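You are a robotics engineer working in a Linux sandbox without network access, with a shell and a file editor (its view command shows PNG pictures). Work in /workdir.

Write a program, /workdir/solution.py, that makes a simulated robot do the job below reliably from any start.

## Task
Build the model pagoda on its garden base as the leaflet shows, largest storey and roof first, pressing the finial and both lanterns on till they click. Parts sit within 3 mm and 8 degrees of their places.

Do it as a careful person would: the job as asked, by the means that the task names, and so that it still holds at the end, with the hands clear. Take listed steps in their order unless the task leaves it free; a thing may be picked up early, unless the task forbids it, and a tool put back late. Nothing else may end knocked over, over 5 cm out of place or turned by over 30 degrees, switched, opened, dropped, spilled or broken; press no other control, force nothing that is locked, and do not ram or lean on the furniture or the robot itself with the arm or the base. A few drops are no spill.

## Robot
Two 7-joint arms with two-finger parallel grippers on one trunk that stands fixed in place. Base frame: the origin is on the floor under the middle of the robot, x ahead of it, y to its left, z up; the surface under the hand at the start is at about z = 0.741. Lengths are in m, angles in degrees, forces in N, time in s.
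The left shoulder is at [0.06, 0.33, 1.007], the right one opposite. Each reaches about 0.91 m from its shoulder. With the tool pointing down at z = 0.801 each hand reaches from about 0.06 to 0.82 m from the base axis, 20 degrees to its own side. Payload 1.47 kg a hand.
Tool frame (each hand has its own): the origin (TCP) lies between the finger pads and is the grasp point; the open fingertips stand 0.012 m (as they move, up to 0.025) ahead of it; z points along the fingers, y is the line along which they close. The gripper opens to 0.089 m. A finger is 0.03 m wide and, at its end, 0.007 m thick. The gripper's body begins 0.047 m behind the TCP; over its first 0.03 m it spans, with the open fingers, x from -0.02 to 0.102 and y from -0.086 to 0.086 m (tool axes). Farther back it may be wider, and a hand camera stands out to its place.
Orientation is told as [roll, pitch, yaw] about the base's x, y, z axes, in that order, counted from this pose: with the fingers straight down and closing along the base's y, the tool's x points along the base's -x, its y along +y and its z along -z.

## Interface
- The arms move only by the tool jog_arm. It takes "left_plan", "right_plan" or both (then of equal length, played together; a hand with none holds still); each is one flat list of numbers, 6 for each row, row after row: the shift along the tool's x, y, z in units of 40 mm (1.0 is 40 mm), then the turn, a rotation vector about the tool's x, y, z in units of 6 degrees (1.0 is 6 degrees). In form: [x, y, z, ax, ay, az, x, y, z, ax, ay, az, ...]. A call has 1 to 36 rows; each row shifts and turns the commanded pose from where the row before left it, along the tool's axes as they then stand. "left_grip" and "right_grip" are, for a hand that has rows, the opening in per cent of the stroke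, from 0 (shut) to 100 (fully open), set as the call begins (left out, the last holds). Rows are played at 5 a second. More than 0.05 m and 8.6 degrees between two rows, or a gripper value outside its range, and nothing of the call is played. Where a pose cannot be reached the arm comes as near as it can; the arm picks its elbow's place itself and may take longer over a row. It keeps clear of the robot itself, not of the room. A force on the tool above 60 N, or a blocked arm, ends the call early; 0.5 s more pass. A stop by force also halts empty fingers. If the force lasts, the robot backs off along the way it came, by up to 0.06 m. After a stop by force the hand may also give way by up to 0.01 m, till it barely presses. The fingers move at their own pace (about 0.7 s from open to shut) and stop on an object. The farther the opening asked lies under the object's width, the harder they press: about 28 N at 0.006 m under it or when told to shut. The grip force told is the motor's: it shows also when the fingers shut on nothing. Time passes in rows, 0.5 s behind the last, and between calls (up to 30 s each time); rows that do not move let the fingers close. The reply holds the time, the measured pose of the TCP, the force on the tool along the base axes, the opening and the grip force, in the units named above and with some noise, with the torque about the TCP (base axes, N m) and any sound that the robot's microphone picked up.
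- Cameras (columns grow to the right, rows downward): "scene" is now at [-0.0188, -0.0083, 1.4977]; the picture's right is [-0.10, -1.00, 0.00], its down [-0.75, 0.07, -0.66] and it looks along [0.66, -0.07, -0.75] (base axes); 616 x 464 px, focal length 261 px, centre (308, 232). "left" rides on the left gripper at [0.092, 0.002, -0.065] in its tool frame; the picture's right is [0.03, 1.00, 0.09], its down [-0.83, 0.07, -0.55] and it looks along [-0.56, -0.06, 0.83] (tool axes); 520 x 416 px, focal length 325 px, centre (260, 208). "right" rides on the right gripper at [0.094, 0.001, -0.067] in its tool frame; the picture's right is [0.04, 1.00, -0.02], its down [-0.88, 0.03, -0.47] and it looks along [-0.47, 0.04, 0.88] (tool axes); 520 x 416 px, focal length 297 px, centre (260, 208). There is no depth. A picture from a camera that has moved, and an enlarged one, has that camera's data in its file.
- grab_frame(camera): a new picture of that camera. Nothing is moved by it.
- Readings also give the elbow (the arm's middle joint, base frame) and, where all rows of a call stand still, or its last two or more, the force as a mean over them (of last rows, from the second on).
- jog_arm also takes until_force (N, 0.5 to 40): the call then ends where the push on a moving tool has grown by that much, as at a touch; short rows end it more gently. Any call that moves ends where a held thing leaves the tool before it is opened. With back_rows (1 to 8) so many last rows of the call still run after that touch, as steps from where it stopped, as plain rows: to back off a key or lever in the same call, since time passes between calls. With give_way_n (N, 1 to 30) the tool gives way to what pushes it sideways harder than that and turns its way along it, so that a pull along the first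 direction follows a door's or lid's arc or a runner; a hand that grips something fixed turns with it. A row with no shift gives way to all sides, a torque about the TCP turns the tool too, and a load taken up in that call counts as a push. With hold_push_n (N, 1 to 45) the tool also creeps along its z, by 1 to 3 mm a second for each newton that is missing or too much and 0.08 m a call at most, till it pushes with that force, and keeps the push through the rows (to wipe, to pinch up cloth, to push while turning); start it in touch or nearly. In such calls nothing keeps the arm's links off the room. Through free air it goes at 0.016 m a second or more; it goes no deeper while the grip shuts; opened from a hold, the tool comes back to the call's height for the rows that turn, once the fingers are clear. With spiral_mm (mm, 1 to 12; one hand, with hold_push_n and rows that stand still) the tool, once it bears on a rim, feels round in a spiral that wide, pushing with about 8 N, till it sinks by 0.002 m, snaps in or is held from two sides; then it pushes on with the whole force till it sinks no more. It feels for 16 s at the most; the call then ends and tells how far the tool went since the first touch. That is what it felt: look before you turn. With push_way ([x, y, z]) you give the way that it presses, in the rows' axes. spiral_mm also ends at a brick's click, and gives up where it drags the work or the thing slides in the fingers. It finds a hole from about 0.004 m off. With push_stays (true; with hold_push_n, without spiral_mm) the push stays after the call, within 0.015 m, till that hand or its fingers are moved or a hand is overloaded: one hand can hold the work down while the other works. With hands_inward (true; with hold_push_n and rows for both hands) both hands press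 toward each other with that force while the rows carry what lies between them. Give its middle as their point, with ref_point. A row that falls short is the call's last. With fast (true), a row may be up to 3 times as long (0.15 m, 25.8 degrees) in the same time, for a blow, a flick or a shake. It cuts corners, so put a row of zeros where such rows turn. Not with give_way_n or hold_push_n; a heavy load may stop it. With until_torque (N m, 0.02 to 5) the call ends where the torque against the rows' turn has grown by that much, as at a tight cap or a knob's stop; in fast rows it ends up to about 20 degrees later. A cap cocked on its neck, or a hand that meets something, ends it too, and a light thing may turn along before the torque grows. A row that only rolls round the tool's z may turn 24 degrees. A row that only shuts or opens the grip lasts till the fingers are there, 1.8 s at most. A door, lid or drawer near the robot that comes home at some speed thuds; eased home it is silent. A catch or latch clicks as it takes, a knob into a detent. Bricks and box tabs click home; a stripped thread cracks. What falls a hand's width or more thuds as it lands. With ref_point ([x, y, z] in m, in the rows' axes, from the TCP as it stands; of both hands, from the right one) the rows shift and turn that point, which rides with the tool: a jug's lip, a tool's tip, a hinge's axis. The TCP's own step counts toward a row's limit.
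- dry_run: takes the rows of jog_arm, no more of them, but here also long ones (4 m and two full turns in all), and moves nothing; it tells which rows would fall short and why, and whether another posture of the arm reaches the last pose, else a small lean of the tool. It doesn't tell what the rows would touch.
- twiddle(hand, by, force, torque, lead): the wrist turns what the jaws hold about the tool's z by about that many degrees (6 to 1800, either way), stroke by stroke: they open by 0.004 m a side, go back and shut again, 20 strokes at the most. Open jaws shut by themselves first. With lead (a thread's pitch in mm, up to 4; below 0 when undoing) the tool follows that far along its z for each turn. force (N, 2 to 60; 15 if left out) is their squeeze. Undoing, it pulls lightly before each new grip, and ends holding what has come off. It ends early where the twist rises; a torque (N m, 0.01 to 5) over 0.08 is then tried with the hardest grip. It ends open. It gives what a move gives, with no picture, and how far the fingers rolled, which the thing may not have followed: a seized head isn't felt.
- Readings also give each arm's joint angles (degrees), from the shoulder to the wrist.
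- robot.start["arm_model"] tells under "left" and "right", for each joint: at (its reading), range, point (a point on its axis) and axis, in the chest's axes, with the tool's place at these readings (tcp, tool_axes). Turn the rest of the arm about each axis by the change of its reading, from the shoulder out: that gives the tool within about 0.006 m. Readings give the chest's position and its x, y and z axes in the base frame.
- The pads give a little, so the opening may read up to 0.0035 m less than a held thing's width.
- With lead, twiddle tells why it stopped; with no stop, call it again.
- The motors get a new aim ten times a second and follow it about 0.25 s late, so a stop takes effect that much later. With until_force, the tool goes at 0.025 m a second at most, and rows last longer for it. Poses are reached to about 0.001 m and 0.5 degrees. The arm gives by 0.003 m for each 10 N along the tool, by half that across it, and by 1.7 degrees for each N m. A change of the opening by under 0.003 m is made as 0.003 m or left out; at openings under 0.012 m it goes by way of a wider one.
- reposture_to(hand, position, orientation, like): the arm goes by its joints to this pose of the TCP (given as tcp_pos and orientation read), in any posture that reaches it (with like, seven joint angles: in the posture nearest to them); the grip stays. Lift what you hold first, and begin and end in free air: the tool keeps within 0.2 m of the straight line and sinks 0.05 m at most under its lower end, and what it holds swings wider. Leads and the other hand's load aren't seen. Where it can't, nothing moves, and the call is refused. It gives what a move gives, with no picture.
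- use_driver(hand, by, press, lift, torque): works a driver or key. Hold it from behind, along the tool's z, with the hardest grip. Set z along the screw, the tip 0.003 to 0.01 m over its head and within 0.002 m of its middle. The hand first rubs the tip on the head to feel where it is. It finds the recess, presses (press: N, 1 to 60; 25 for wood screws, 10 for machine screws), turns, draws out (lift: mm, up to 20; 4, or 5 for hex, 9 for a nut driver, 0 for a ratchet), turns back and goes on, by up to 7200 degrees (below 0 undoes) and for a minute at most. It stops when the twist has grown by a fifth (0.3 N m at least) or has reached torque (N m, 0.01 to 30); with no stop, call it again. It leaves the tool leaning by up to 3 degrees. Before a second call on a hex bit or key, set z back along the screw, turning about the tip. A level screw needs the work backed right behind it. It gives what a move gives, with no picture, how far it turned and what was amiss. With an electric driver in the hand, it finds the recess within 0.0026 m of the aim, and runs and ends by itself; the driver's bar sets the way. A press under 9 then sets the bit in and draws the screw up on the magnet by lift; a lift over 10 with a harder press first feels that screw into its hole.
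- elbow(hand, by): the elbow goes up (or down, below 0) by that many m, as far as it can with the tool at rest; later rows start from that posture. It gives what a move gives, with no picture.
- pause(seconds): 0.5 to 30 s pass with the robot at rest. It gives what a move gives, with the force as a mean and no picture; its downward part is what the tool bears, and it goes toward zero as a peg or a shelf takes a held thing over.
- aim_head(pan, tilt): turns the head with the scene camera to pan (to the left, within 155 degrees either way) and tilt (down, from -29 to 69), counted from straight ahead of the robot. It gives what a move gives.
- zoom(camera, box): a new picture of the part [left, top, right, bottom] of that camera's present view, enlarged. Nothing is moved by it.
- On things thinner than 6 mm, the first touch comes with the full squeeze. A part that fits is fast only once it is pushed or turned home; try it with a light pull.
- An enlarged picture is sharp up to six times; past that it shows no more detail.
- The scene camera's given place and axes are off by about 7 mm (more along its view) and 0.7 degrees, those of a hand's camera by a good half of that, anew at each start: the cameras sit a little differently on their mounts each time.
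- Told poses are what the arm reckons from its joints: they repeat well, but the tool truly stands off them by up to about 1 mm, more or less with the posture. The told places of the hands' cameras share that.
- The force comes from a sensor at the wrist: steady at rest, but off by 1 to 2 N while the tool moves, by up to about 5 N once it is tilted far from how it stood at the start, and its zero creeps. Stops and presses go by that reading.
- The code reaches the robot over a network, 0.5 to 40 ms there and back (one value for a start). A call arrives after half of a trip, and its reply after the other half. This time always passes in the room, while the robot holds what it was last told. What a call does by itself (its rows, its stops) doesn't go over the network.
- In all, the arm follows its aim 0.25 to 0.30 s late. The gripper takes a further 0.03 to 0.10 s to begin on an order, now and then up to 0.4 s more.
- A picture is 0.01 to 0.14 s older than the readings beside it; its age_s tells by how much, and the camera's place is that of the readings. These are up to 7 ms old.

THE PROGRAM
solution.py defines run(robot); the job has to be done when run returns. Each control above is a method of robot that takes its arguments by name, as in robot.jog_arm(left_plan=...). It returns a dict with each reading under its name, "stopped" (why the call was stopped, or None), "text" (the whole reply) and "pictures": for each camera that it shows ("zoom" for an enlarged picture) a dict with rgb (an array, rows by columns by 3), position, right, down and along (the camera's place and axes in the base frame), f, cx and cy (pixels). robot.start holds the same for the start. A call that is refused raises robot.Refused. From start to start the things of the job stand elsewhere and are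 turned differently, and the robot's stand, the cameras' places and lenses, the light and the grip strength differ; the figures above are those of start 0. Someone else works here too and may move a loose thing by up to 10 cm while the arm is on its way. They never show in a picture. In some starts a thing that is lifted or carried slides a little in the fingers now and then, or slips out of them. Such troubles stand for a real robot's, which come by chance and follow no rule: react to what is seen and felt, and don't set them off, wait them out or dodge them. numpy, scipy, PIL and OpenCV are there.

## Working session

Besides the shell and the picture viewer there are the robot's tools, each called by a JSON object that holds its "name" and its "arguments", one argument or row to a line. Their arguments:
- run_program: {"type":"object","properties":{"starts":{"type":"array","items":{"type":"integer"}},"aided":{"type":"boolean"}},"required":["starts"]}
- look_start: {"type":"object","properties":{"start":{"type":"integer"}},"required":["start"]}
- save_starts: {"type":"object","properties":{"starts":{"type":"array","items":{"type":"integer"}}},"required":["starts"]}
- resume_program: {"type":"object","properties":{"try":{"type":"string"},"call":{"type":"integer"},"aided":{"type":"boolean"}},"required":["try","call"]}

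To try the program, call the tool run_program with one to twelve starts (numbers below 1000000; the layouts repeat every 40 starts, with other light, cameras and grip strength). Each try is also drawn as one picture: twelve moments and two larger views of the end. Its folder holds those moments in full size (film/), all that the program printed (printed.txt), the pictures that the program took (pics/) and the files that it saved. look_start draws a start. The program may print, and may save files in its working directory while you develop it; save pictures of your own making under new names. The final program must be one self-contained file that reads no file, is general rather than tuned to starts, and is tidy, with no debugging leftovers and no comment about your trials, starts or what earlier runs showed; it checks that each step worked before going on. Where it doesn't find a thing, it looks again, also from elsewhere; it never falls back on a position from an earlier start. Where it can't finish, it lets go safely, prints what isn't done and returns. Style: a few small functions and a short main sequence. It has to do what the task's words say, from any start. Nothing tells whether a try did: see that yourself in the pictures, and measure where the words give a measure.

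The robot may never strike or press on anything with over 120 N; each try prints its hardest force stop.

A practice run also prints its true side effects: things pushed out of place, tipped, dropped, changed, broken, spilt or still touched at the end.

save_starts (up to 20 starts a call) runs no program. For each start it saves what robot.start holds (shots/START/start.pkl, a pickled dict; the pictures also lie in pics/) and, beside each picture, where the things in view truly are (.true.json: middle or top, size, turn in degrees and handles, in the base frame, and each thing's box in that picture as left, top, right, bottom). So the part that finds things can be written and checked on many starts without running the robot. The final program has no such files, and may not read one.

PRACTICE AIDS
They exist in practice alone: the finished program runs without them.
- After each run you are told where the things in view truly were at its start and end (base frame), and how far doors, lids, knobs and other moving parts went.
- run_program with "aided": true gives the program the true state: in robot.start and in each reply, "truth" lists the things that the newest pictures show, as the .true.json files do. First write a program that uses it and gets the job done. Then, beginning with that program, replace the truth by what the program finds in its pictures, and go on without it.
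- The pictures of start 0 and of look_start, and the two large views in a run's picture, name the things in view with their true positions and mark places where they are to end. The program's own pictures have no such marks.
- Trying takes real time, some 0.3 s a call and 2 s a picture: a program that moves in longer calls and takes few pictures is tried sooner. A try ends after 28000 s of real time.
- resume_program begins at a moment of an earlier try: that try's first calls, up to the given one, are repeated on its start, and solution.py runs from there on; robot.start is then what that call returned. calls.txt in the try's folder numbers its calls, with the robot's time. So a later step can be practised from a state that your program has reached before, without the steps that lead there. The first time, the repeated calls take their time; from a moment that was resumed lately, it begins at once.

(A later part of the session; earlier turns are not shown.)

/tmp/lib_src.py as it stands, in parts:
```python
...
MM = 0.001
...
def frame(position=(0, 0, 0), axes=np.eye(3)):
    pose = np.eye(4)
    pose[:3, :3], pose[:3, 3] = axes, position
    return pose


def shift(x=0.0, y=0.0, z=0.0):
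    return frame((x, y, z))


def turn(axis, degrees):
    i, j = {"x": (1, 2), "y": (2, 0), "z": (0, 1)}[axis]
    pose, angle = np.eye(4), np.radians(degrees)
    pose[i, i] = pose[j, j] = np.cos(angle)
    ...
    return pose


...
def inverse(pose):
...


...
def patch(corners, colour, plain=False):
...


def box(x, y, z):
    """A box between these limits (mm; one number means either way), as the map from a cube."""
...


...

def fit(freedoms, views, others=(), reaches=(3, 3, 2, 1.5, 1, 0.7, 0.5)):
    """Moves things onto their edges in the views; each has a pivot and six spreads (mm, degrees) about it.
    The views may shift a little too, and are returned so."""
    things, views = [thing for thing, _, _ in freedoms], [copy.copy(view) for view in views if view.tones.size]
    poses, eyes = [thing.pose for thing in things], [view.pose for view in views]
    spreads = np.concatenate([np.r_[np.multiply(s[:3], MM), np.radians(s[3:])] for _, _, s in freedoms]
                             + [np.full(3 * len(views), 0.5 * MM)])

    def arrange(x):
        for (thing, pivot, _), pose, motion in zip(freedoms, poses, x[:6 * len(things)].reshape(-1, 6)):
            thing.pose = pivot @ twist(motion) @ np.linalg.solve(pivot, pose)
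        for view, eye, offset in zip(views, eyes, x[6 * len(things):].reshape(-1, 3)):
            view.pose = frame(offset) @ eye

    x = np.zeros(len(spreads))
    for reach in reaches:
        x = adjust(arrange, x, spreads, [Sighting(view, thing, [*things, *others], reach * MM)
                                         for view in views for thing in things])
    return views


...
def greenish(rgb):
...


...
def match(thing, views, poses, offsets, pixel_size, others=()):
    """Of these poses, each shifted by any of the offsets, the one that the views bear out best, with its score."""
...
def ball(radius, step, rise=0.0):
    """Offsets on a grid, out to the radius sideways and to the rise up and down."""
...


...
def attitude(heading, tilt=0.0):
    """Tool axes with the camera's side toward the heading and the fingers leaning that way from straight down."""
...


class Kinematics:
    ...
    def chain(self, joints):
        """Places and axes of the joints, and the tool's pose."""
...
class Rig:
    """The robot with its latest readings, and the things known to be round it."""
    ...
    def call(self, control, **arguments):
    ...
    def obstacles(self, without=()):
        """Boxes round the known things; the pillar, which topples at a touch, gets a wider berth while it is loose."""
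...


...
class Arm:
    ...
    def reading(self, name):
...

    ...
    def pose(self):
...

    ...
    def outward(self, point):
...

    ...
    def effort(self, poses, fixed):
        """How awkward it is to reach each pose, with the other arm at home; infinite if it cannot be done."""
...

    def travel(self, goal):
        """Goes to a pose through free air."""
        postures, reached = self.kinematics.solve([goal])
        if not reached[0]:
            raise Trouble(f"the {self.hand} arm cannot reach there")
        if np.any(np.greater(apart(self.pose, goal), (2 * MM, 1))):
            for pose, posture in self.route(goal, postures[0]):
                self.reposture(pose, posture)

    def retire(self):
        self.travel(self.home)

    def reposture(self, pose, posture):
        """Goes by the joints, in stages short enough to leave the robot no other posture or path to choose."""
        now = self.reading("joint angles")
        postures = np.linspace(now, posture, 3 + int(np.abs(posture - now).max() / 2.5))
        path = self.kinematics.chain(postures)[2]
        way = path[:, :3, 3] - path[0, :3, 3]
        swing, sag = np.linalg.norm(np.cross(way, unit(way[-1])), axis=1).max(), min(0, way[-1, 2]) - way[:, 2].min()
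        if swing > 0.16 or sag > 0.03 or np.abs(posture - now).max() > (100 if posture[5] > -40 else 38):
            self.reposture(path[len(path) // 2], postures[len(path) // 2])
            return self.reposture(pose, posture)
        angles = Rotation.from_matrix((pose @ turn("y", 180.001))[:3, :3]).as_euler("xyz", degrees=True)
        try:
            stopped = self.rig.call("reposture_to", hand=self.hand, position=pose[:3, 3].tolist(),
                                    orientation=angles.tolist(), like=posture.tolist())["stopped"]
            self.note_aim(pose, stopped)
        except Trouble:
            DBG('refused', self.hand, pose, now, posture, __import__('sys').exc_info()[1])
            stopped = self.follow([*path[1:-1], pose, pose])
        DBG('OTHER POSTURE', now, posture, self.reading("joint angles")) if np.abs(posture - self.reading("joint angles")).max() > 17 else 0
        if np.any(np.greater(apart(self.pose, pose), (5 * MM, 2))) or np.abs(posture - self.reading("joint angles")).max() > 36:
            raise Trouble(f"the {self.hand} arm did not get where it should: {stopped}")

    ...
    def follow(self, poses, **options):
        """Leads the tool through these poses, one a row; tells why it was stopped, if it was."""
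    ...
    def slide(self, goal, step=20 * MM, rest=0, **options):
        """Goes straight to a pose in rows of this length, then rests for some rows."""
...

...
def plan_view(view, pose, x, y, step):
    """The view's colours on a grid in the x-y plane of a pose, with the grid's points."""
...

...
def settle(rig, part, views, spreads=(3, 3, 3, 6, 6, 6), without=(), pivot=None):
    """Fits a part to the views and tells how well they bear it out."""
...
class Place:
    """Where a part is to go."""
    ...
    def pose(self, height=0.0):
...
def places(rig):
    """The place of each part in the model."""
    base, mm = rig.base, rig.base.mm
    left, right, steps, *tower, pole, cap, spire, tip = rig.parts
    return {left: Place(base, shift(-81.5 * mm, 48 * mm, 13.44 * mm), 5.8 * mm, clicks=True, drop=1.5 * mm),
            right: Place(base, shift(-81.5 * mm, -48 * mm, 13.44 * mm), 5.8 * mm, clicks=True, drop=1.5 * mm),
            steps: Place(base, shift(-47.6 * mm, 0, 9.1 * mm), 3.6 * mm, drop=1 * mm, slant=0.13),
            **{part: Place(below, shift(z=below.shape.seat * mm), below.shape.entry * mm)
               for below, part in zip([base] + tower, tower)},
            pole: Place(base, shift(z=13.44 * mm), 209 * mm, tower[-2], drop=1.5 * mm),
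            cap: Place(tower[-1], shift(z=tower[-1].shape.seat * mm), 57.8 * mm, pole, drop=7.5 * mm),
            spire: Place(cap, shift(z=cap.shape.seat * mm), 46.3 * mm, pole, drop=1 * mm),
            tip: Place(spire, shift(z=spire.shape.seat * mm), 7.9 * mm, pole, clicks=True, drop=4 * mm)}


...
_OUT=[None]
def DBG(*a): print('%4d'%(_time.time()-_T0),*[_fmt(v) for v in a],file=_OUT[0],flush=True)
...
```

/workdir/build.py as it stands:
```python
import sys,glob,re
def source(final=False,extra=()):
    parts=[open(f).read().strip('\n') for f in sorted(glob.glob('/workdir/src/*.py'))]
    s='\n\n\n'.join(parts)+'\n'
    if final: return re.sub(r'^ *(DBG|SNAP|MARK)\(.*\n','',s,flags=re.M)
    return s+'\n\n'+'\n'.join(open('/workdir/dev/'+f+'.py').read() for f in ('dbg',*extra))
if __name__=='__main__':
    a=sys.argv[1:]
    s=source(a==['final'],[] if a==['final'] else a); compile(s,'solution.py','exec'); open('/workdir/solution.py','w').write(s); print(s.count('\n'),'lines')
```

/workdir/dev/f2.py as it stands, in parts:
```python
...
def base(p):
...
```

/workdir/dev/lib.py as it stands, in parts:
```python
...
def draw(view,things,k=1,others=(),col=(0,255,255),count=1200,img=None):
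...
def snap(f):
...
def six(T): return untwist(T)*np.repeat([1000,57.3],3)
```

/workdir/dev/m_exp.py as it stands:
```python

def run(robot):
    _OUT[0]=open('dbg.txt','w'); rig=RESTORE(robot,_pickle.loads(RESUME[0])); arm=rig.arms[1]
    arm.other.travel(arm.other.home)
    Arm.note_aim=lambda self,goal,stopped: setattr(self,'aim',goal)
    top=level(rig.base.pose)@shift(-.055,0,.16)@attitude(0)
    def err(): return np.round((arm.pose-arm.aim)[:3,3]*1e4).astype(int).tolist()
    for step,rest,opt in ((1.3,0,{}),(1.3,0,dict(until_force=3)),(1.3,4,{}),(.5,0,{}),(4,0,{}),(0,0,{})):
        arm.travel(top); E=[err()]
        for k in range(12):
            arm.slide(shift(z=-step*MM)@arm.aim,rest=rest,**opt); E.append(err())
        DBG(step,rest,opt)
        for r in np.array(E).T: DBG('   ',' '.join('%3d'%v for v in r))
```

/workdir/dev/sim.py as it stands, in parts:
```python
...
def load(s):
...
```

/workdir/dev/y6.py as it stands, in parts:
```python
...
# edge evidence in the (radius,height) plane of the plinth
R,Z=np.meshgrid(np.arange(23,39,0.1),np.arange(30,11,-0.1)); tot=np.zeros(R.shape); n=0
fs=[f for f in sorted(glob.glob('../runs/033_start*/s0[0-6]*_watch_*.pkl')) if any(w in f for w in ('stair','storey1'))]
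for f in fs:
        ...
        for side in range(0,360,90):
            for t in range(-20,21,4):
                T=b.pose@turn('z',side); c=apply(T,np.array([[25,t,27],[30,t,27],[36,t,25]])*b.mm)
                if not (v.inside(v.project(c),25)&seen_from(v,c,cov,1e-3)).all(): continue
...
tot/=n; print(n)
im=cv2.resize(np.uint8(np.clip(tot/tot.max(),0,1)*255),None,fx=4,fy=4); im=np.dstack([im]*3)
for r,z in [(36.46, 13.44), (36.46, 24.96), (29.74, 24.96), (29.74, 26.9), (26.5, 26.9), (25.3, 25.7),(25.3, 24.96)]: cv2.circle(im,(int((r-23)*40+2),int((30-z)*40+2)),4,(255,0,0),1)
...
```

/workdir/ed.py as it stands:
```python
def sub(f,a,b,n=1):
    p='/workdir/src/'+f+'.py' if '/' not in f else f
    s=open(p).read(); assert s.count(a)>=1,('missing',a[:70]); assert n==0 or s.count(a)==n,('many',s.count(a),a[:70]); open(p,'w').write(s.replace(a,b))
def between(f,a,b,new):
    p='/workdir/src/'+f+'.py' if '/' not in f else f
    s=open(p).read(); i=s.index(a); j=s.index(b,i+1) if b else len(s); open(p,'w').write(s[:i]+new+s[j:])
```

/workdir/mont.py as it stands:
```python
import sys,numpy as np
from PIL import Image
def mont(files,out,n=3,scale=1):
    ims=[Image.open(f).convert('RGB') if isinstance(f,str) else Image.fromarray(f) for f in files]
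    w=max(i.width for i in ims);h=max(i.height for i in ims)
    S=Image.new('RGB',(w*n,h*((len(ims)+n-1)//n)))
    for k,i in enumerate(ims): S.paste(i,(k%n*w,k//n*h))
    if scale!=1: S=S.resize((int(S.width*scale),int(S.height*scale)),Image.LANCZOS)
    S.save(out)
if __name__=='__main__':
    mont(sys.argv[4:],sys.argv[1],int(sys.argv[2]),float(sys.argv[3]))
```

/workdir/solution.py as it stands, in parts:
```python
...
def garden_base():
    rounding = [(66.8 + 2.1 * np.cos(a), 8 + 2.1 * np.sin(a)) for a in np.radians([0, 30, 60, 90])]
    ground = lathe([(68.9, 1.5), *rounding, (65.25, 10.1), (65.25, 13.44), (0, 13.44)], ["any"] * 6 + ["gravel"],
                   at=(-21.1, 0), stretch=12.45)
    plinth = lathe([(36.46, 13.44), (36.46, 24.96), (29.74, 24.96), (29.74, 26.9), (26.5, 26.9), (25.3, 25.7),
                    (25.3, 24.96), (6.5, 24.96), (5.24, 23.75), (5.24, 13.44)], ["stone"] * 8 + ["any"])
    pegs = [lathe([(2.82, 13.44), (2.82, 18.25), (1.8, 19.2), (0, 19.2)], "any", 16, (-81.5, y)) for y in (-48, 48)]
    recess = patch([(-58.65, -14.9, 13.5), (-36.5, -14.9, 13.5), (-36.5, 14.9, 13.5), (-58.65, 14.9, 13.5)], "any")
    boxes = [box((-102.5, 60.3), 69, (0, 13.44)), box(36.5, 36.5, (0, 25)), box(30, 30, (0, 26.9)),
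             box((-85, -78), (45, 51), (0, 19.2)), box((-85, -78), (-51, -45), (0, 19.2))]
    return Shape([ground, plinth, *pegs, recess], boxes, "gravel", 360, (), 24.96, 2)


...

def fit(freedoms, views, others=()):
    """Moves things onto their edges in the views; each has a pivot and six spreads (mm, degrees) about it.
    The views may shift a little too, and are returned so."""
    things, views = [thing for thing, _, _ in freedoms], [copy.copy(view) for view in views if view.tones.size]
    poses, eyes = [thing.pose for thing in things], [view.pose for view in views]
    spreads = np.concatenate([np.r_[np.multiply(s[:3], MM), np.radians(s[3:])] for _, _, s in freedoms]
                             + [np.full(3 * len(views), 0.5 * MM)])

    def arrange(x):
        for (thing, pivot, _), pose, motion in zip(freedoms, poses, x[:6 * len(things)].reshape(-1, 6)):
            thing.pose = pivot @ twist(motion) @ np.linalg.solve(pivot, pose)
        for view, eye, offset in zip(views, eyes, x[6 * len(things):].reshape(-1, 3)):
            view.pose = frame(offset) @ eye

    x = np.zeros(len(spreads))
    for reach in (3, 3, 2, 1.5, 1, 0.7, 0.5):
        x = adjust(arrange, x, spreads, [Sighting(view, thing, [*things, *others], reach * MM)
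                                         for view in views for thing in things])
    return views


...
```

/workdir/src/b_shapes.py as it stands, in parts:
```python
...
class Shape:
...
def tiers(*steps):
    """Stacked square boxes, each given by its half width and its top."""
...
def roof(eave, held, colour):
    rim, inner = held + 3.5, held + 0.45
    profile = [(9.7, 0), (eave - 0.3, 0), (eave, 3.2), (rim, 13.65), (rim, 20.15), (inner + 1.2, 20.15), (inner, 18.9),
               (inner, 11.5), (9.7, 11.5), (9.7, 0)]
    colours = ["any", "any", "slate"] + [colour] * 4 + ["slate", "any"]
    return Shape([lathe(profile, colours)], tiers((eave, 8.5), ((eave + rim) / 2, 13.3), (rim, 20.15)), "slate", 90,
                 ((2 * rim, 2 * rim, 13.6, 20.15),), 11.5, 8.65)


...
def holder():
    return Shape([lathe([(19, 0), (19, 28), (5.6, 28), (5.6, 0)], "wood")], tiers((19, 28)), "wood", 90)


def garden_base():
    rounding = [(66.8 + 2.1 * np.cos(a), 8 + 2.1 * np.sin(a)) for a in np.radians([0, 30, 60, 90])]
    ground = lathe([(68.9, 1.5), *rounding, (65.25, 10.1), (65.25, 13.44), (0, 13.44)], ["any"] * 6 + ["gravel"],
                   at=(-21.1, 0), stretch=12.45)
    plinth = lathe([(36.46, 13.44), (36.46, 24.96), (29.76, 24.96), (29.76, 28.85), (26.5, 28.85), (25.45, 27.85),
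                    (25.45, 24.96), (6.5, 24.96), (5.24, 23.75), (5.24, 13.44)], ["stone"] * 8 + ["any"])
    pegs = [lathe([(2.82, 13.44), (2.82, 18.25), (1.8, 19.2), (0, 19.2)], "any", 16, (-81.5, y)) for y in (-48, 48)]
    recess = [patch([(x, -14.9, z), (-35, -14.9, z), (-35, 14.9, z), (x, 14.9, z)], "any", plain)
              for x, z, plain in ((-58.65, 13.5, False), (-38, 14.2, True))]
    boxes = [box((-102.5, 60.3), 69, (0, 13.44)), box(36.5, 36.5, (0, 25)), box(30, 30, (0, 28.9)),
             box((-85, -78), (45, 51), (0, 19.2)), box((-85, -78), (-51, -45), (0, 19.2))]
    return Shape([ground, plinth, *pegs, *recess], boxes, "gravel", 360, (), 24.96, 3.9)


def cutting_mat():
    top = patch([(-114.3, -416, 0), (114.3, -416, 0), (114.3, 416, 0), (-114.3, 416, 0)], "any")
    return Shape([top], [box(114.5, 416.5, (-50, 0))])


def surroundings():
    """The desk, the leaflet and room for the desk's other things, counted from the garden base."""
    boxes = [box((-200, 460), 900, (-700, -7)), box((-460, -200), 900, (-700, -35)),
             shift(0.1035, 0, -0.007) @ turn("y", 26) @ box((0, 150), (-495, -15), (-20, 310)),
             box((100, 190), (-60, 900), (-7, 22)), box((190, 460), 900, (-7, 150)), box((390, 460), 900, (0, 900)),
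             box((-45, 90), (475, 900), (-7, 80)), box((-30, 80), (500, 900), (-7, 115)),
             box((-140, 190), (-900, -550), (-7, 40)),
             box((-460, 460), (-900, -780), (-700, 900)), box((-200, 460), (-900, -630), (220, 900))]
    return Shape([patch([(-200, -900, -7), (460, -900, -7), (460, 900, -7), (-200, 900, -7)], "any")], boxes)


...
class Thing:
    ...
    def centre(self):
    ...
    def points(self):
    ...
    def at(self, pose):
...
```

View /workdir/pics/m.png

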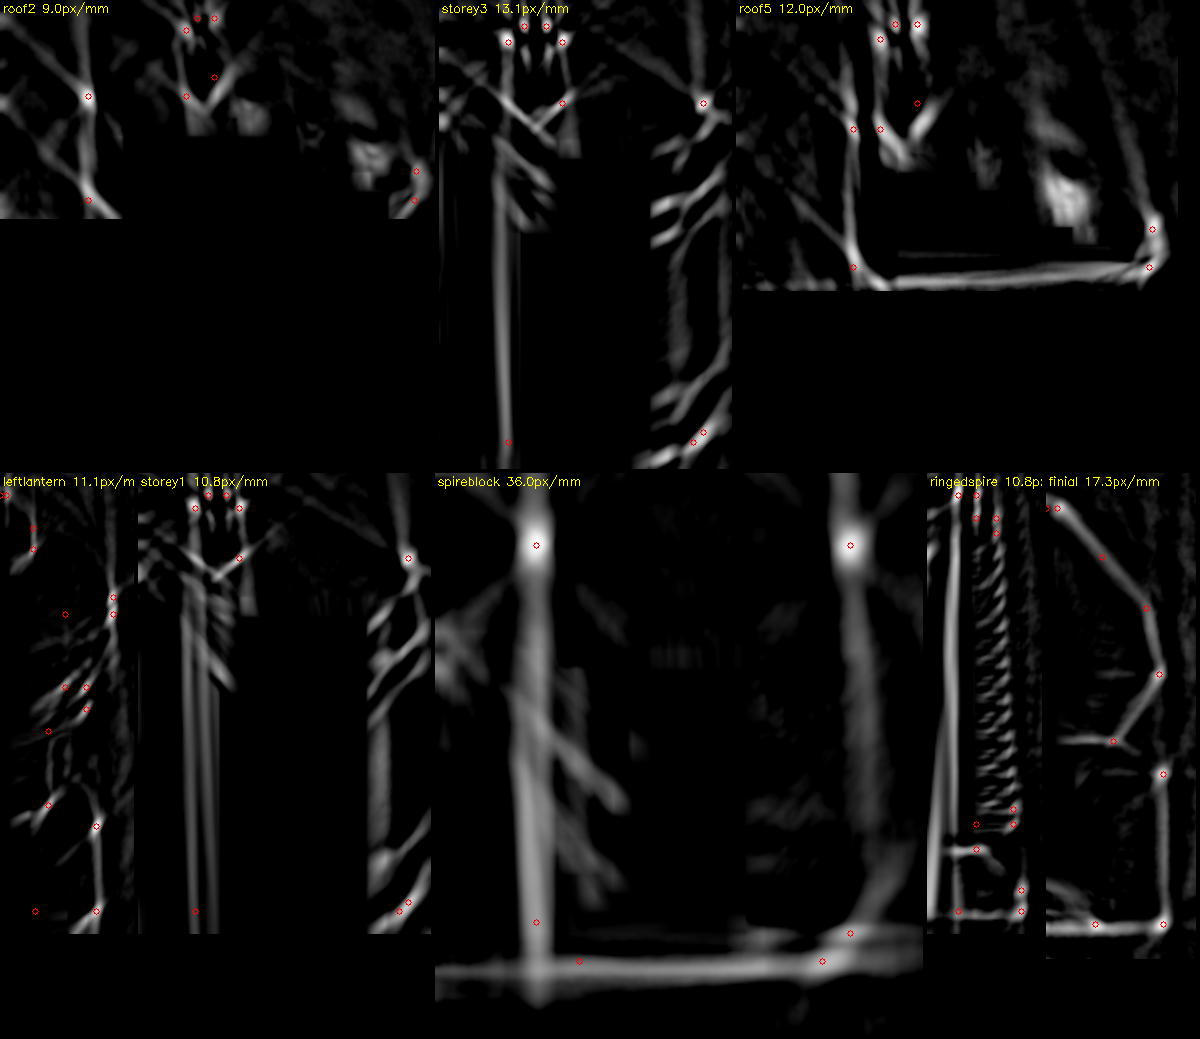

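```bash
cd /workdir; PYTHONPATH=. python3 - <<'E'
from ed import *
sub('b_shapes','(rim, 13.65)','(rim, 11.7)')
E
cd dev; export OMP_NUM_THREADS=1; sed -e 's/np.arange(23,39,0.1),np.arange(30,11,-0.1)/np.arange(60,74,0.1),np.arange(16,-2,-0.1)/' -e "s/('stair','storey1')/('stair','storey1','lantern')/" -e 's/range(-20,21,4)/range(-55,56,11)/' -e "s/T=b.pose@turn('z',side); c=apply(T,np.array(\[\[25,t,27\],\[30,t,27\],\[36,t,25\]\])\*b.mm)/T=b.pose@shift(-21.1*b.mm)@turn('z',side)@shift(12.45*b.mm*(side%180==0)); c=apply(T,np.array([[65,t,14],[70,t,12]])*b.mm)/" -e 's/^for r,z in .*: cv2.circle.*/for r,z in [(68.9,1.5),(68.9,8),(66.8,10.1),(65.25,10.1),(65.25,13.44)]: cv2.circle(im,(int((r-60)*30+2),int((16-z)*30+2)),4,(255,0,0),1)/' -e 's/fx=4,fy=4/fx=3,fy=3/' y6.py > y8.py; python3 y8.py & python3 y2.py > /tmp/b.txt; wait;  K='dict(reaches=(1.5,1.5,1,1,0.7,0.5))' python3 y2.py > /tmp/c.txt; paste /tmp/b.txt /tmp/c.txt | tr -s ' '
```

```text
974
[(65.2, 13.4, 0.239)]
15 2 [0.1 0.2 0. 0.2 0.1] [0.41 0.4 ]	15 2 [0.1 0.2 0. 0.2 0.1] [0.41 0.4 ]
16 2 [0.3 0. 0. 0.1 0.2] [0.43 0.37]	16 2 [0.3 0. 0. 0.1 0.2] [0.43 0.37]
17 3 [0. 0.3 0.2 0.2 0.1] [0.4 0.39]	17 3 [0. 0.2 0.2 0.2 0.1] [0.4 0.39]
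19 4 [0.2 0.2 0.6 0.1 0.4] [0.37 0.38]	19 4 [0.2 0.2 0.6 0.1 0.4] [0.37 0.38]
19 6 [0.3 0.2 0.2 0.2 0.3] [0.41 0.38]	19 6 [0.3 0.2 0.2 0.2 0.3] [0.4 0.38]
19 2 [0.3 0.3 0.3 0.1 0.2] [0.42 0.35]	19 2 [0.3 0.3 0.3 0.1 0.2] [0.42 0.35]
20 2 [0.1 0.1 0.2 0. 0.1] [0.39 0.36]	20 2 [0.1 0.1 0.2 0. 0.1] [0.39 0.36]
21 5 [0.1 0.4 0.2 0.4 0.3] [0.43 0.4 ]	21 5 [0.1 0.4 0.2 0.4 0.3] [0.42 0.4 ]
22 5 [0.2 0.3 0.1 0.2 0.3] [0.45 0.43]	22 5 [0.2 0.3 0.1 0.2 0.3] [0.45 0.43]
24 2 [0. 0.1 0.1 0. 0.1] [0.48 0.44]	24 2 [0. 0.1 0.1 0. 0.1] [0.47 0.44]
25 6 [0.3 0.2 0.3 0.2 0.3] [0.4 0.37]	25 6 [0.3 0.2 0.3 0.2 0.3] [0.4 0.37]
26 4 [0.3 0.7 0.3 0.4 0.3] [0.41 0.41]	26 4 [0.3 0.8 0.3 0.3 0.3] [0.41 0.41]
27 2 [0.2 0.2 0.7 0.1 0.2] [0.46 0.4 ]	27 2 [0.2 0.2 0.7 0.1 0.2] [0.46 0.39]
[0.184 0.247 0.251 0.168 0.212]	[0.184 0.258 0.254 0.16 0.211]
```

View /workdir/pics/m.png

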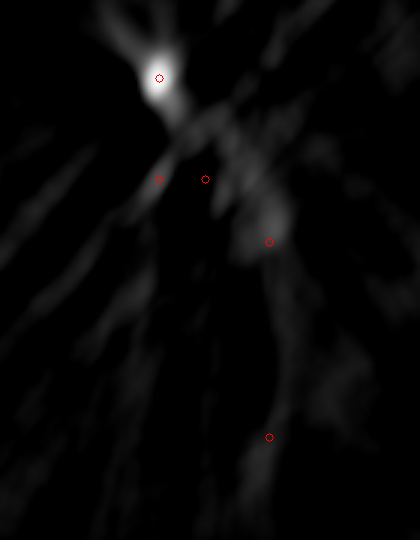

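```bash
cd /workdir; PYTHONPATH=. python3 - <<'E'
from ed import *
between('b_shapes','    recess = [patch','    boxes = [box((-102.5','''    recess = patch([(-58.65, -14.9, 13.5), (-35, -14.9, 13.5), (-35, 14.9, 13.5), (-58.65, 14.9, 13.5)], "any")
''')
sub('b_shapes','*pegs, *recess]','*pegs, recess]')
sub('b_shapes','(66.8 + 2.1 * np.cos(a), 8 + 2.1 * np.sin(a))','(67.3 + 1.9 * np.cos(a), 8.3 + 1.9 * np.sin(a))')
sub('b_shapes','[(68.9, 1.5), *rounding, (65.25, 10.1)','[(69.2, 1.5), *rounding, (65.25, 10.2)')
sub('c_vision','def fit(freedoms, views, others=(), reaches=(3, 3, 2, 1.5, 1, 0.7, 0.5)):','def fit(freedoms, views, others=()):')
sub('c_vision','for reach in reaches:','for reach in (3, 3, 2, 1.5, 1, 0.7, 0.5):')
E
cd dev; cat > y9.py <<'E'
from lib import *
ims=[]
for f in sys.argv[1:]:
    rig,V=snap(f)
    for v in V: 
        v.rgb=np.uint8(np.clip((v.rgb/np.percentile(v.rgb,98))**0.7*240,0,255)); ims.append(draw(v,rig.things[1:],0.8,rig.things,count=500,col=(255,0,0)))
mont(ims,'../pics/m.png',3,1)
E
python3 y9.py $(for s in 22 24; do ls ../runs/033_start$s | grep -E "(inspect|hover)_finial.pkl" | head -2 | sed "s/_.*//; s/^/033_start$s\//"; done)
```

```text
(no output)
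```

View /workdir/pics/m.png

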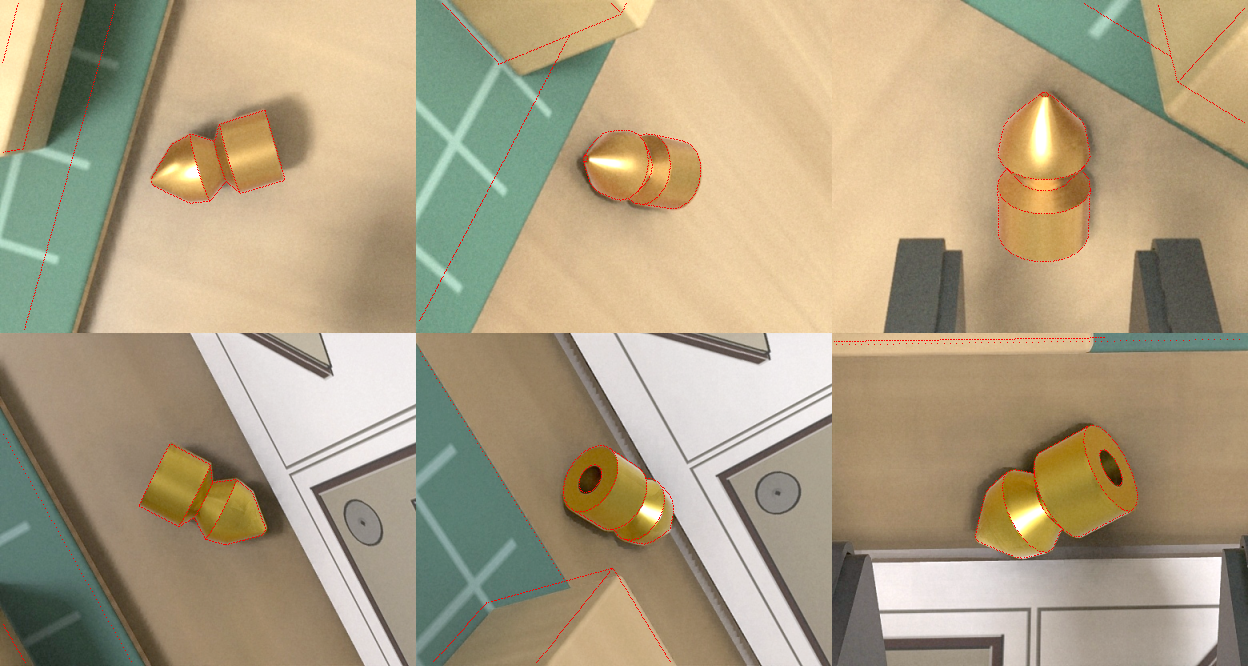

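```bash
cd /workdir/dev; cat > y10.py <<'E'
from lib import *
seen=set()
for f in sorted(glob.glob('../runs/0*_start*/s001_survey*.pkl'))[::-1]:
    n=int(f.split('start')[1].split('/')[0].split('_')[0])
    if n in seen: continue
    seen.add(n)
    try: rig,V=snap(f[8:-4])
    except Exception as e: continue
    m=rig.mat; hx,hy=m.mesh.high[:2]; out=[]
    G=0; S=0
    for v in V:
        rgb,P=plan_view(v,m.pose,(-.14,.14),(-.47,.47),0.5e-3); G=G+greenish(rgb); S=S+rgb.any(2)
    G=G/np.maximum(S,1); xs=np.arange(-.14,.14,.5e-3); ys=np.arange(-.47,.47,.5e-3)
    def edge(prof,c,at):
        d=-np.sign(at)*np.gradient(cv2.GaussianBlur(prof,(1,0),0.1,sigmaY=1.5).ravel())*(np.abs(c-at)<0.018); return (c[d.argmax()]-at)*1000
    rear=[edge(G[:,np.abs(ys-y)<.04].mean(1),xs,hx) for y in (-.35,-.15,.15,.35)]; front=[edge(G[:,np.abs(ys-y)<.04].mean(1),xs,-hx) for y in (-.35,0,.35)]
    ends=[edge(G[np.abs(xs)<.08].mean(0),ys,y) for y in (-hy,hy)]
    h=rig.holder.at(rig.holder.pose); h.pose=match(h,V,[h.pose],ball(.02,1e-3),1e-3,rig.parts)[1]; sc=settle(rig,h,V,(3,3,.5,.1,.1,3))
    print(n,'%.3f'%(m.mm*1000),np.round(rear,1),np.round(front,1),np.round(ends,1),'holder %.2f'%sc,six(inverse(rig.holder.pose)@h.pose)[[0,1,5]].round(1))
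E
python3 y10.py | tr -s ' '
```

```text
27 1.024 [ 0. 0. -0.5 -1. ] [ 0.5 0.5 -23. ] [-6.7 5.2] holder 0.64 [ 0.6 -2.4 0.1]
26 1.014 [ 0.1 0.6 -0.4 -0.4] [ 0.4 -0.1 0.4] [-7.2 5.7] holder 0.64 [ 0.6 -1.8 -0. ]
25 0.974 [-0.8 -0.8 -1.3 -1.3] [1.3 0.3 0.3] [-3.8 2.8] holder 0.50 [ 0.3 0.4 -0.2]
24 0.959 [ 0.3 0.3 -1.2 -1.2] [0.7 0.7 0.2] [-4.9 5.9] holder 0.60 [ 0.6 -0.5 -0. ]
22 1.028 [-0.5 -1. -1. -1.5] [-0. -0. -0.] [-7.4 6.4] holder 0.63 [-0.2 -2.9 0.2]
21 1.019 [-1. -1. 0.5 0.5] [0.5 0.5 0.5] [-3.5 4. ] holder 0.62 [-0.1 0.9 -0. ]
20 0.973 [-0.8 -0.3 -1.3 -1.3] [-0.2 -0.2 0.3] [-7.5 6.5] holder 0.57 [-0. -2.5 -0. ]
19 1.008 [-0.3 -0.3 -0.3 -0.3] [0.8 0.8 1.3] [-4.5 4.5] holder 0.63 [ 0.2 -0.5 -0.2]
17 1.012 [-0.7 -0.2 -0.2 -0.2] [0.7 0.7 2.2] [-3. 3.] holder 0.59 [-0.2 1.2 0.3]
16 1.004 [-0.7 -0.7 0.3 0.8] [-0.3 0.7 1.2] [-4.5 4.5] holder 0.54 [-0.4 0.1 -0.1]
15 0.994 [-0.1 -0.1 -0.6 -0.6] [ 0.1 -0.4 -0.4] [-5.5 5.5] holder 0.60 [ 0.2 -1.3 0.3]
9 0.996 [-0.8 -0.8 -0.3 -0.3] [0.3 0.3 0.3] [-5.2 5.7] holder 0.62 [-0.4 -1.2 -0.2]
8 1.007 [-0.6 -0.1 -0.6 -0.1] [1.6 1.6 1.6] [-2.7 2.2] holder 0.58 [0.3 1.2 0.1]
6 0.980 [-0.5 -0.5 -1.5 -1. ] [0.5 0.5 0.5] [-4.9 4.9] holder 0.56 [ 0.4 -0.6 -0.2]
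18 1.034 [ 0.8 0.8 -0.2 -0.2] [0.7 0.7 0.2] [-3.7 3.7] holder 0.64 [ 0.8 1.2 -0.1]
11 0.972 [-0.1 -0.1 -0.6 -0.6] [0.6 1.1 0.6] [-3. 3.] holder 0.60 [0.1 1.6 0.1]
0 1.005 [-0.9 -0.4 0.1 0.1] [0.4 0.4 1.4] [-2.9 2.4] holder 0.61 [-0.3 1.1 -0.1]
5 0.980 [ 0. 0. -0.5 -0.5] [-0. -0. -0.] [-5.4 4.9] holder 0.68 [ 0.2 -0.9 -0. ]
4 1.009 [ 0.2 0.2 -0.3 0.2] [0.8 0.8 0.3] [-2.8 3.8] holder 0.61 [ 0.7 1.6 -0.1]
2 1.027 [ 1.1 1.6 -1.4 -1.4] [ 1.9 -0.1 -0.6] [-5.2 5.2] holder 0.66 [ 1.3 -0.8 -0.1]
13 0.974 [-0.3 -0.3 -0.8 -0.8] [0.8 0.3 0.3] [-4.3 4.8] holder 0.66 [ 0.2 -0.4 0.1]
12 1.007 [-0.6 -0.1 -0.6 -1.1] [1.6 0.6 0.1] [-4.4 4.4] holder 0.61 [ 0.6 -0.8 -0.1]
1 0.974 [-1.3 -1.3 -0.3 -0.3] [0.3 0.3 0.8] [-5.4 5.4] holder 0.59 [-0.6 -1.6 -0. ]
3 1.036 [-1. -0.5 -0.5 0. ] [1.5 1.5 1.5] [-2.4 2.4] holder 0.46 [ 0.1 1.7 -0. ]
10 0.999 [-1.6 -1.1 -0.6 -0.1] [0.1 0.6 0.6] [-4.1 4.1] holder 0.50 [-0.5 -0.3 -0.3]
38 0.985 [ 0.4 0.4 -0.6 -0.6] [0.6 0.1 0.1] [-5.1 4.6] holder 0.63 [ 0.7 -0.5 0.1]
31 1.027 [ 0.1 0.1 0.1 -0.4] [0.4 0.9 1.9] [-3.9 3.4] holder 0.59 [ 0.2 0.6 -0.1]
```

```bash
cd /workdir; grep -h -E "refused|OTHER" runs/033_start*/dbg.txt | sed -E 's/\.[0-9]+//g' | tr -s ' ' | cut -c1-330; cat dev/mv2.py
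```

```text
 144 refused left <531 73 1018 y-2 t140> [-12 -32 -0 123 -0 89 -12] [30 -8 1 130 -42 27 61] reposture_to was refused: it found no way there; nothing moved
 151 OTHER POSTURE [-12 -32 -0 123 -0 89 -12] [30 -8 1 130 -42 27 61] [-10 -11 40 132 -29 23 52]
 619 OTHER POSTURE [-40 -1 -3 151 36 28 -43] [-73 1 4 139 60 74 -80] [-52 1 -17 139 60 75 -80]
1293 OTHER POSTURE [16 -2 -3 145 -16 -23 -41] [27 6 -6 152 -23 -61 -51] [130 -68 -80 153 21 -59 -138]
1437 OTHER POSTURE [25 -4 -13 145 -17 -23 1] [25 4 -6 151 -27 -58 11] [55 6 -37 151 -28 -60 14]
1527 OTHER POSTURE [19 -8 -6 145 -17 -18 -41] [27 -0 -7 152 -26 -54 -47] [129 -69 -72 150 31 -58 -144]
1719 OTHER POSTURE [24 7 5 135 2 -24 -50] [42 19 -0 139 0 -59 -60] [83 27 -47 139 -6 -60 -37]
1922 OTHER POSTURE [25 7 1 136 -0 -24 42] [39 19 0 140 -2 -59 60] [83 28 -51 139 -10 -61 85]
2147 OTHER POSTURE [27 -2 1 135 0 -13 -48] [42 7 -0 139 0 -46 -60] [-19 17 69 138 14 -48 -84]
2281 OTHER POSTURE [27 -2 0 135 -1 -14 42] [39 7 -0 140 -3 -47 61] [91 13 -58 139 -12 -48 77]
 447 refused right <532 -154 921 y24 t130> [12 18 -4 119 -20 26 -19] [14 0 -0 154 -17 -25 9] reposture_to was refused: it found no way there; nothing moved
1072 OTHER POSTURE [25 8 5 143 7 -33 -51] [43 21 -0 149 7 -70 -61] [99 40 -64 150 -1 -69 -23]
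1246 OTHER POSTURE [25 2 5 143 8 -26 -51] [44 13 -0 150 7 -64 -62] [95 21 -56 151 0 -63 -41]
1432 OTHER POSTURE [28 -3 2 144 7 -21 -52] [44 5 0 151 8 -56 -63] [-23 16 73 149 17 -59 -83]
1679 OTHER POSTURE [9 -6 -3 154 -16 -29 -43] [21 1 -8 164 -20 -66 -54] [116 -66 -80 164 18 -66 -132]
2069 OTHER POSTURE [21 3 5 145 7 -29 -50] [40 14 -0 153 9 -67 -61] [97 28 -63 153 0 -65 -34]
2372 OTHER POSTURE [8 -11 -1 153 -7 -22 43] [14 -4 -1 162 -13 -58 64] [113 -56 -74 160 25 -65 -5]
2500 OTHER POSTURE [8 6 9 138 -1 -25 41] [27 18 0 142 -4 -61 61] [70 26 -49 142 -11 -63 83]
 491 OTHER POSTURE [-49 3 22 132 24 8 -5] [-77 -1 48 112 47 38 -67] [-51 -1 22 112 46 37 -67]
1048 OTHER POSTURE [15 -5 -5 153 -19 -29 -43] [25 2 -8 162 -24 -66 -53] [120 -68 -78 164 19 -62 -135]
1235 OTHER POSTURE [17 -13 -7 153 -20 -21 -41] [26 -6 -10 162 -27 -57 -50] [-4 -6 19 162 -29 -59 -46]
 572 refused left <539 9 923 y-26 t130> [58 53 -12 64 -27 44 -107] [51 12 -7 137 35 -21 -21] reposture_to was refused: it found no way there; nothing moved
 912 OTHER POSTURE [15 -7 -5 159 -2 8 2] [38 1 -5 147 -32 40 45] [20 1 11 147 -33 40 45]
1428 OTHER POSTURE [-1 -11 -8 154 -27 -26 4] [3 -4 -12 165 -38 -64 11] [-61 -6 51 164 -39 -67 16]
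1705 OTHER POSTURE [17 0 3 143 -0 -24 -49] [31 10 0 149 -2 -60 -59] [84 16 -56 149 -8 -60 -43]
 860 OTHER POSTURE [32 -0 -2 156 -3 -36 1] [-9 0 2 146 34 20 -66] [11 0 -19 145 34 20 -66]
1534 OTHER POSTURE [-13 27 1 103 -1 49 -124] [2 30 -0 72 -0 76 -50] [-8 27 0 96 0 55 -107]
1426 OTHER POSTURE [10 -6 -9 148 -21 -24 -41] [14 2 -8 157 -31 -61 -48] [112 -72 -74 158 25 -56 -143]
1708 OTHER POSTURE [16 -5 -9 142 -14 -19 1] [19 3 -7 148 -26 -54 12] [68 7 -58 147 -28 -56 19]
2124 OTHER POSTURE [16 -3 4 143 -0 -19 -48] [32 5 -0 149 -1 -55 -59] [100 73 -100 143 -27 -75 25]
 786 refused right <674 -142 911 y-20 t142> [22 -2 -6 145 80 -24 -54] [10 23 0 103 49 38 -7] reposture_to was refused: it found no way there; nothing moved
1098 OTHER POSTURE [-17 -7 -0 155 0 12 -0] [-41 1 2 144 31 42 -41] [-22 1 -16 144 31 42 -41]
 928 OTHER POSTURE [-12 -4 -1 147 0 36 -16] [25 21 -0 92 -0 65 31] [-4 3 4 130 0 45 -1]
from lib import *
rig=RESTORE(None,pickle.load(open('../runs/033_start15/state00.pkl','rb')))
R=[]
for f in glob.glob('../runs/03[13]*/moves.txt'):
    for l in open(f):
        n,h,r=l.split(' ',2); a,b,c,_=eval(r); R.append((HANDS.index(h),a,b,c))
H=np.array([r[0] for r in R]); A,B,C=(np.array([r[k] for r in R]) for k in (1,2,3))
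dev=np.abs(B-C).max(1); P=np.zeros((len(R),7,3)); Pc=P.copy(); T=np.zeros((len(R),4,4)); Tc=T.copy()
for k,arm in enumerate(rig.arms):
    P[H==k],_,T[H==k]=arm.kinematics.chain(B[H==k]); Pc[H==k],_,Tc[H==k]=arm.kinematics.chain(C[H==k])
    P[H==k,:,1]*=arm.side; Pc[H==k,:,1]*=arm.side
ok=np.linalg.norm((T-Tc)[:,:3,3],axis=1)<0.005
e=np.linalg.norm(P[:,3]-Pc[:,3],axis=1)*ok
print(len(R),[(t,(e>t).sum()) for t in (.01,.02,.04,.08,.15)])
tilt=np.degrees(np.arccos(-T[:,2,2]))
roll=np.degrees(np.arctan2(T[:,2,1],T[:,2,0])); side=np.where(H==0,1,-1)
from collections import Counter
c=Counter(); d=Counter()
for i in np.flatnonzero(tilt>72):
    k=(int(round(tilt[i]/10)*10),int(round(roll[i]*side[i]/20)*20)); c[k]+=1; d[k]+=e[i]>.015
print([(k,c[k],int(d[k])) for k in sorted(c)])
for i in np.flatnonzero((tilt>75)&(np.abs(roll)>50)&(e<.015))[::4][:22]: print(H[i],A[i].round(),B[i].round(),(C[i]-B[i])[:3].round())
```

```bash
cd /workdir/dev; python3 - <<'E'
import glob,numpy as np
R=[]
for f in sorted(glob.glob('../runs/033*/moves.txt')):
    for l in open(f):
        n,h,r=l.split(' ',2); a,b,c,_=eval(r)
        if np.abs(np.subtract(b,c)).max()>25 and b[5]<-40: R.append((h,a,b))
print([r[0][0] for r in R])
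R=[r for r in R if r[0]=='left'][::3]
open('m_exp.py','w').write('CASES=%r\n'%R+'''
def run(robot):
    _OUT[0]=open('dbg.txt','w'); rig=Rig(robot)
    for arm in rig.arms: arm.slide(shift(z=max(0, arm.home[2, 3] - arm.pose[2, 3])) @ arm.pose, 30 * MM)
    for arm in rig.arms: arm.reposture(arm.home, arm.home_posture)
    arm=rig.arms[0]
    def go(q):
        T=arm.kinematics.chain([q])[2][0]; an=Rotation.from_matrix((T @ turn("y", 180.001))[:3, :3]).as_euler("xyz", degrees=True)
        try: rig.call("reposture_to", hand=arm.hand, position=T[:3, 3].tolist(), orientation=an.tolist(), like=list(map(float,q)))
        except Trouble: return 'R'
        return int(np.abs(arm.reading('joint angles')-q).max())
    for h,a,b in CASES:
        out=[]
        for n in (1,2,4):
            go(arm.home_posture); go(a); out.append([go(q) for q in np.linspace(a,b,n+1)[1:]])
        go(arm.home_posture); go(a); arm.aim=arm.pose
        s=arm.follow(list(arm.kinematics.chain(np.linspace(a,b,15))[2][1:]))
        DBG(np.round(b),out,'jog',s,(arm.reading('joint angles')-b).round(),'again',go(b))
    rig.call('aim_head',pan=150,tilt=0)
''')
E
cd ..; python3 build.py m_exp
```

```text
['l', 'l', 'l', 'l', 'l', 'l', 'l', 'l', 'l', 'l', 'l', 'l', 'r', 'l', 'l', 'l', 'l', 'r', 'r', 'r', 'r']
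2111 lines
```

{"name": "run_program", "arguments": {
  "starts": [15],
  "aided": true
}}

```text
start 15: the program ran to its end; ended at 241 s after 109 calls; force stops 0; side effects: none; picture: runs/034_start15/film.png
truly, at the start (base frame, m): pagoda storey middle [0.463, -0.338, 0.772], turned -102.0 degrees; pagoda roof middle [0.648, 0.092, 0.762], turned 84.0 degrees; pagoda storey middle [0.457, -0.507, 0.768], turned -172.0 degrees; pagoda roof middle [0.542, 0.168, 0.762], turned 81.0 degrees; pagoda storey middle [0.503, -0.271, 0.768], turned 68.0 degrees; pagoda roof middle [0.699, 0.204, 0.762], turned -99.0 degrees; pagoda storey middle [0.462, -0.403, 0.768], turned -86.0 degrees; pagoda roof middle [0.626, -0.028, 0.762], turned -110.0 degrees; pagoda storey middle [0.56, -0.266, 0.768], turned 73.0 degrees; pagoda roof middle [0.524, 0.031, 0.762], turned 37.0 degrees; heart pillar middle [0.578, -0.535, 0.884], turned 82.0 degrees; spire block middle [0.53, -0.357, 0.758], turned 75.0 degrees; ringed spire middle [0.444, -0.28, 0.772], turned -174.0 degrees; stone stair middle [0.539, -0.559, 0.759], turned 42.0 degrees; spire finial middle [0.515, -0.473, 0.764], turned -150.0 degrees; stone lantern middle [0.637, -0.384, 0.771], turned 65.0 degrees
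truly, at the end (base frame, m): pagoda storey middle [0.463, -0.338, 0.772], turned -102.0 degrees; pagoda roof middle [0.648, 0.092, 0.762], turned 84.0 degrees; pagoda storey middle [0.457, -0.507, 0.768], turned -172.0 degrees; pagoda roof middle [0.542, 0.168, 0.762], turned 81.0 degrees; pagoda storey middle [0.503, -0.271, 0.768], turned 68.0 degrees; pagoda roof middle [0.699, 0.204, 0.762], turned -99.0 degrees; pagoda storey middle [0.462, -0.403, 0.768], turned -86.0 degrees; pagoda roof middle [0.626, -0.028, 0.762], turned -110.0 degrees; pagoda storey middle [0.56, -0.266, 0.768], turned 73.0 degrees; pagoda roof middle [0.524, 0.031, 0.762], turned 37.0 degrees; ringed spire middle [0.444, -0.28, 0.772], turned -174.0 degrees; wind-up radio middle [0.695, 0.36, 0.787], turned -102.0 degrees; fifty yen coin middle [0.779, 0.169, 0.75], turned -38.0 degrees; fifty yen coin middle [0.781, 0.132, 0.75], turned 134.0 degrees; five hundred yen coin middle [0.771, 0.102, 0.75], turned -7.0 degrees; five hundred yen coin middle [0.809, 0.178, 0.75], turned 9.0 degrees
```

```bash
cd /workdir; cat $(ls -d runs/* | tail -1)/dbg.txt | sed 's/\.00//g'
```

```text
  37 [28 7 -6 153 -23 -61 -51] [[102] [8 2] [1 3 5 7]] jog None [-8 -0 8 0 0 0 -1] again 8
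  67 [42 20 -0 140 1 -60 -60] [[52] [1 1] [0 1 0 2]] jog None [-8 0 9 0 2 -0 -4] again 0
  92 [39 7 -0 140 -3 -47 62] [[58] [1 5] [2 3 5 8]] jog None [-8 -0 9 0 1 0 -2] again 1
 123 [44 5 0 151 9 -57 -64] [[79] [9 0] [9 12 14 2]] jog None [-13 0 14 -0 2 -1 -2] again 5
 150 [27 18 0 143 -5 -61 62] [[49] [1 1] [3 1 1 1]] jog None [-15 0 16 0 1 1 -6] again 4
 181 [3 -4 -12 165 -38 -64 11] [[65] [0 0] [4 4 3 2]] jog None [-0 0 0 0 0 -0 0] again 0
```

```bash
cd /workdir; PYTHONPATH=. python3 - <<'E'
from ed import *
sub('e_robot','(100 if posture[5] > -40 else 38)','(100 if posture[5] > -40 else 19)')
sub('e_robot',''' or np.abs(posture - self.reading("joint angles")).max() > 36:''',':')
sub('e_robot','''    def travel(self, goal):
        """Goes to a pose through free air."""''','''    def travel(self, goal, detours=3):
        """Goes to a pose through free air; where the robot picks another posture on the way, the rest is planned anew."""''')
sub('e_robot','''                self.reposture(pose, posture)

    def retire''','''                self.reposture(pose, posture)
                if detours and np.abs(posture - self.reading("joint angles")).max() > 17:
                    return self.travel(goal, detours - 1)

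    def retire''')
between('b_shapes','    top = patch([(-114.3','\n\n\ndef surroundings','''    top = patch([(-114, -421, 0), (114, -421, 0), (114, 421, 0), (-114, 421, 0)], "any")
    return Shape([top], [box(114.5, 424, (-50, 0))])''')
sub('b_shapes','tiers((19, 28))','[box(20, 22, (0, 28))]')
sub('f_setup','-387.8','-388.3')
sub('i_plan','tip: Place(spire, shift(z=spire.shape.seat * mm), 7.9 * mm, pole, clicks=True, drop=4 * mm)','tip: Place(spire, shift(z=(spire.shape.seat + 2) * mm), 5.9 * mm, pole, clicks=True, drop=2 * mm)')
E
cd dev; cat > z1.py <<'E'
from lib import *
from sim import load
ims=[]
for s in sys.argv[1:]:
    rig=load(s); im=np.zeros((330,1100,3),np.uint8)
    px=lambda P:np.int32(np.c_[(0.45-P[:,1])*1000,(0.82-P[:,0])*1000])
    for t in rig.things[1:]:
        if t.pose is None: continue
        cv2.polylines(im,[cv2.convexHull(px(t.points()))],True,(255,255,255)); cv2.putText(im,t.name[:2]+t.name[-1],tuple(px(t.centre()[None])[0]-(12,-4)),0,.4,(255,255,0))
    for a,c in zip(rig.arms,((255,0,0),(0,255,0))):
        g=np.stack(np.meshgrid(np.arange(.5,.82,.02),np.arange(-.64,.45,.02),[rig.base.pose[2,3]+.08]),-1).reshape(-1,3)
        e=a.effort([frame(p)@attitude(a.outward(p)) for p in g],rig.obstacles()[:1])
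        for p in px(g[np.isfinite(e)]): cv2.circle(im,tuple(p+(int(a.side*2),0)),1,c)
    ims.append(im)
mont(ims,'../pics/m.png',1,1)
E
python3 z1.py 033_start16/state04 033_start25/state04 033_start26/state04
```

```text
(no output)
```

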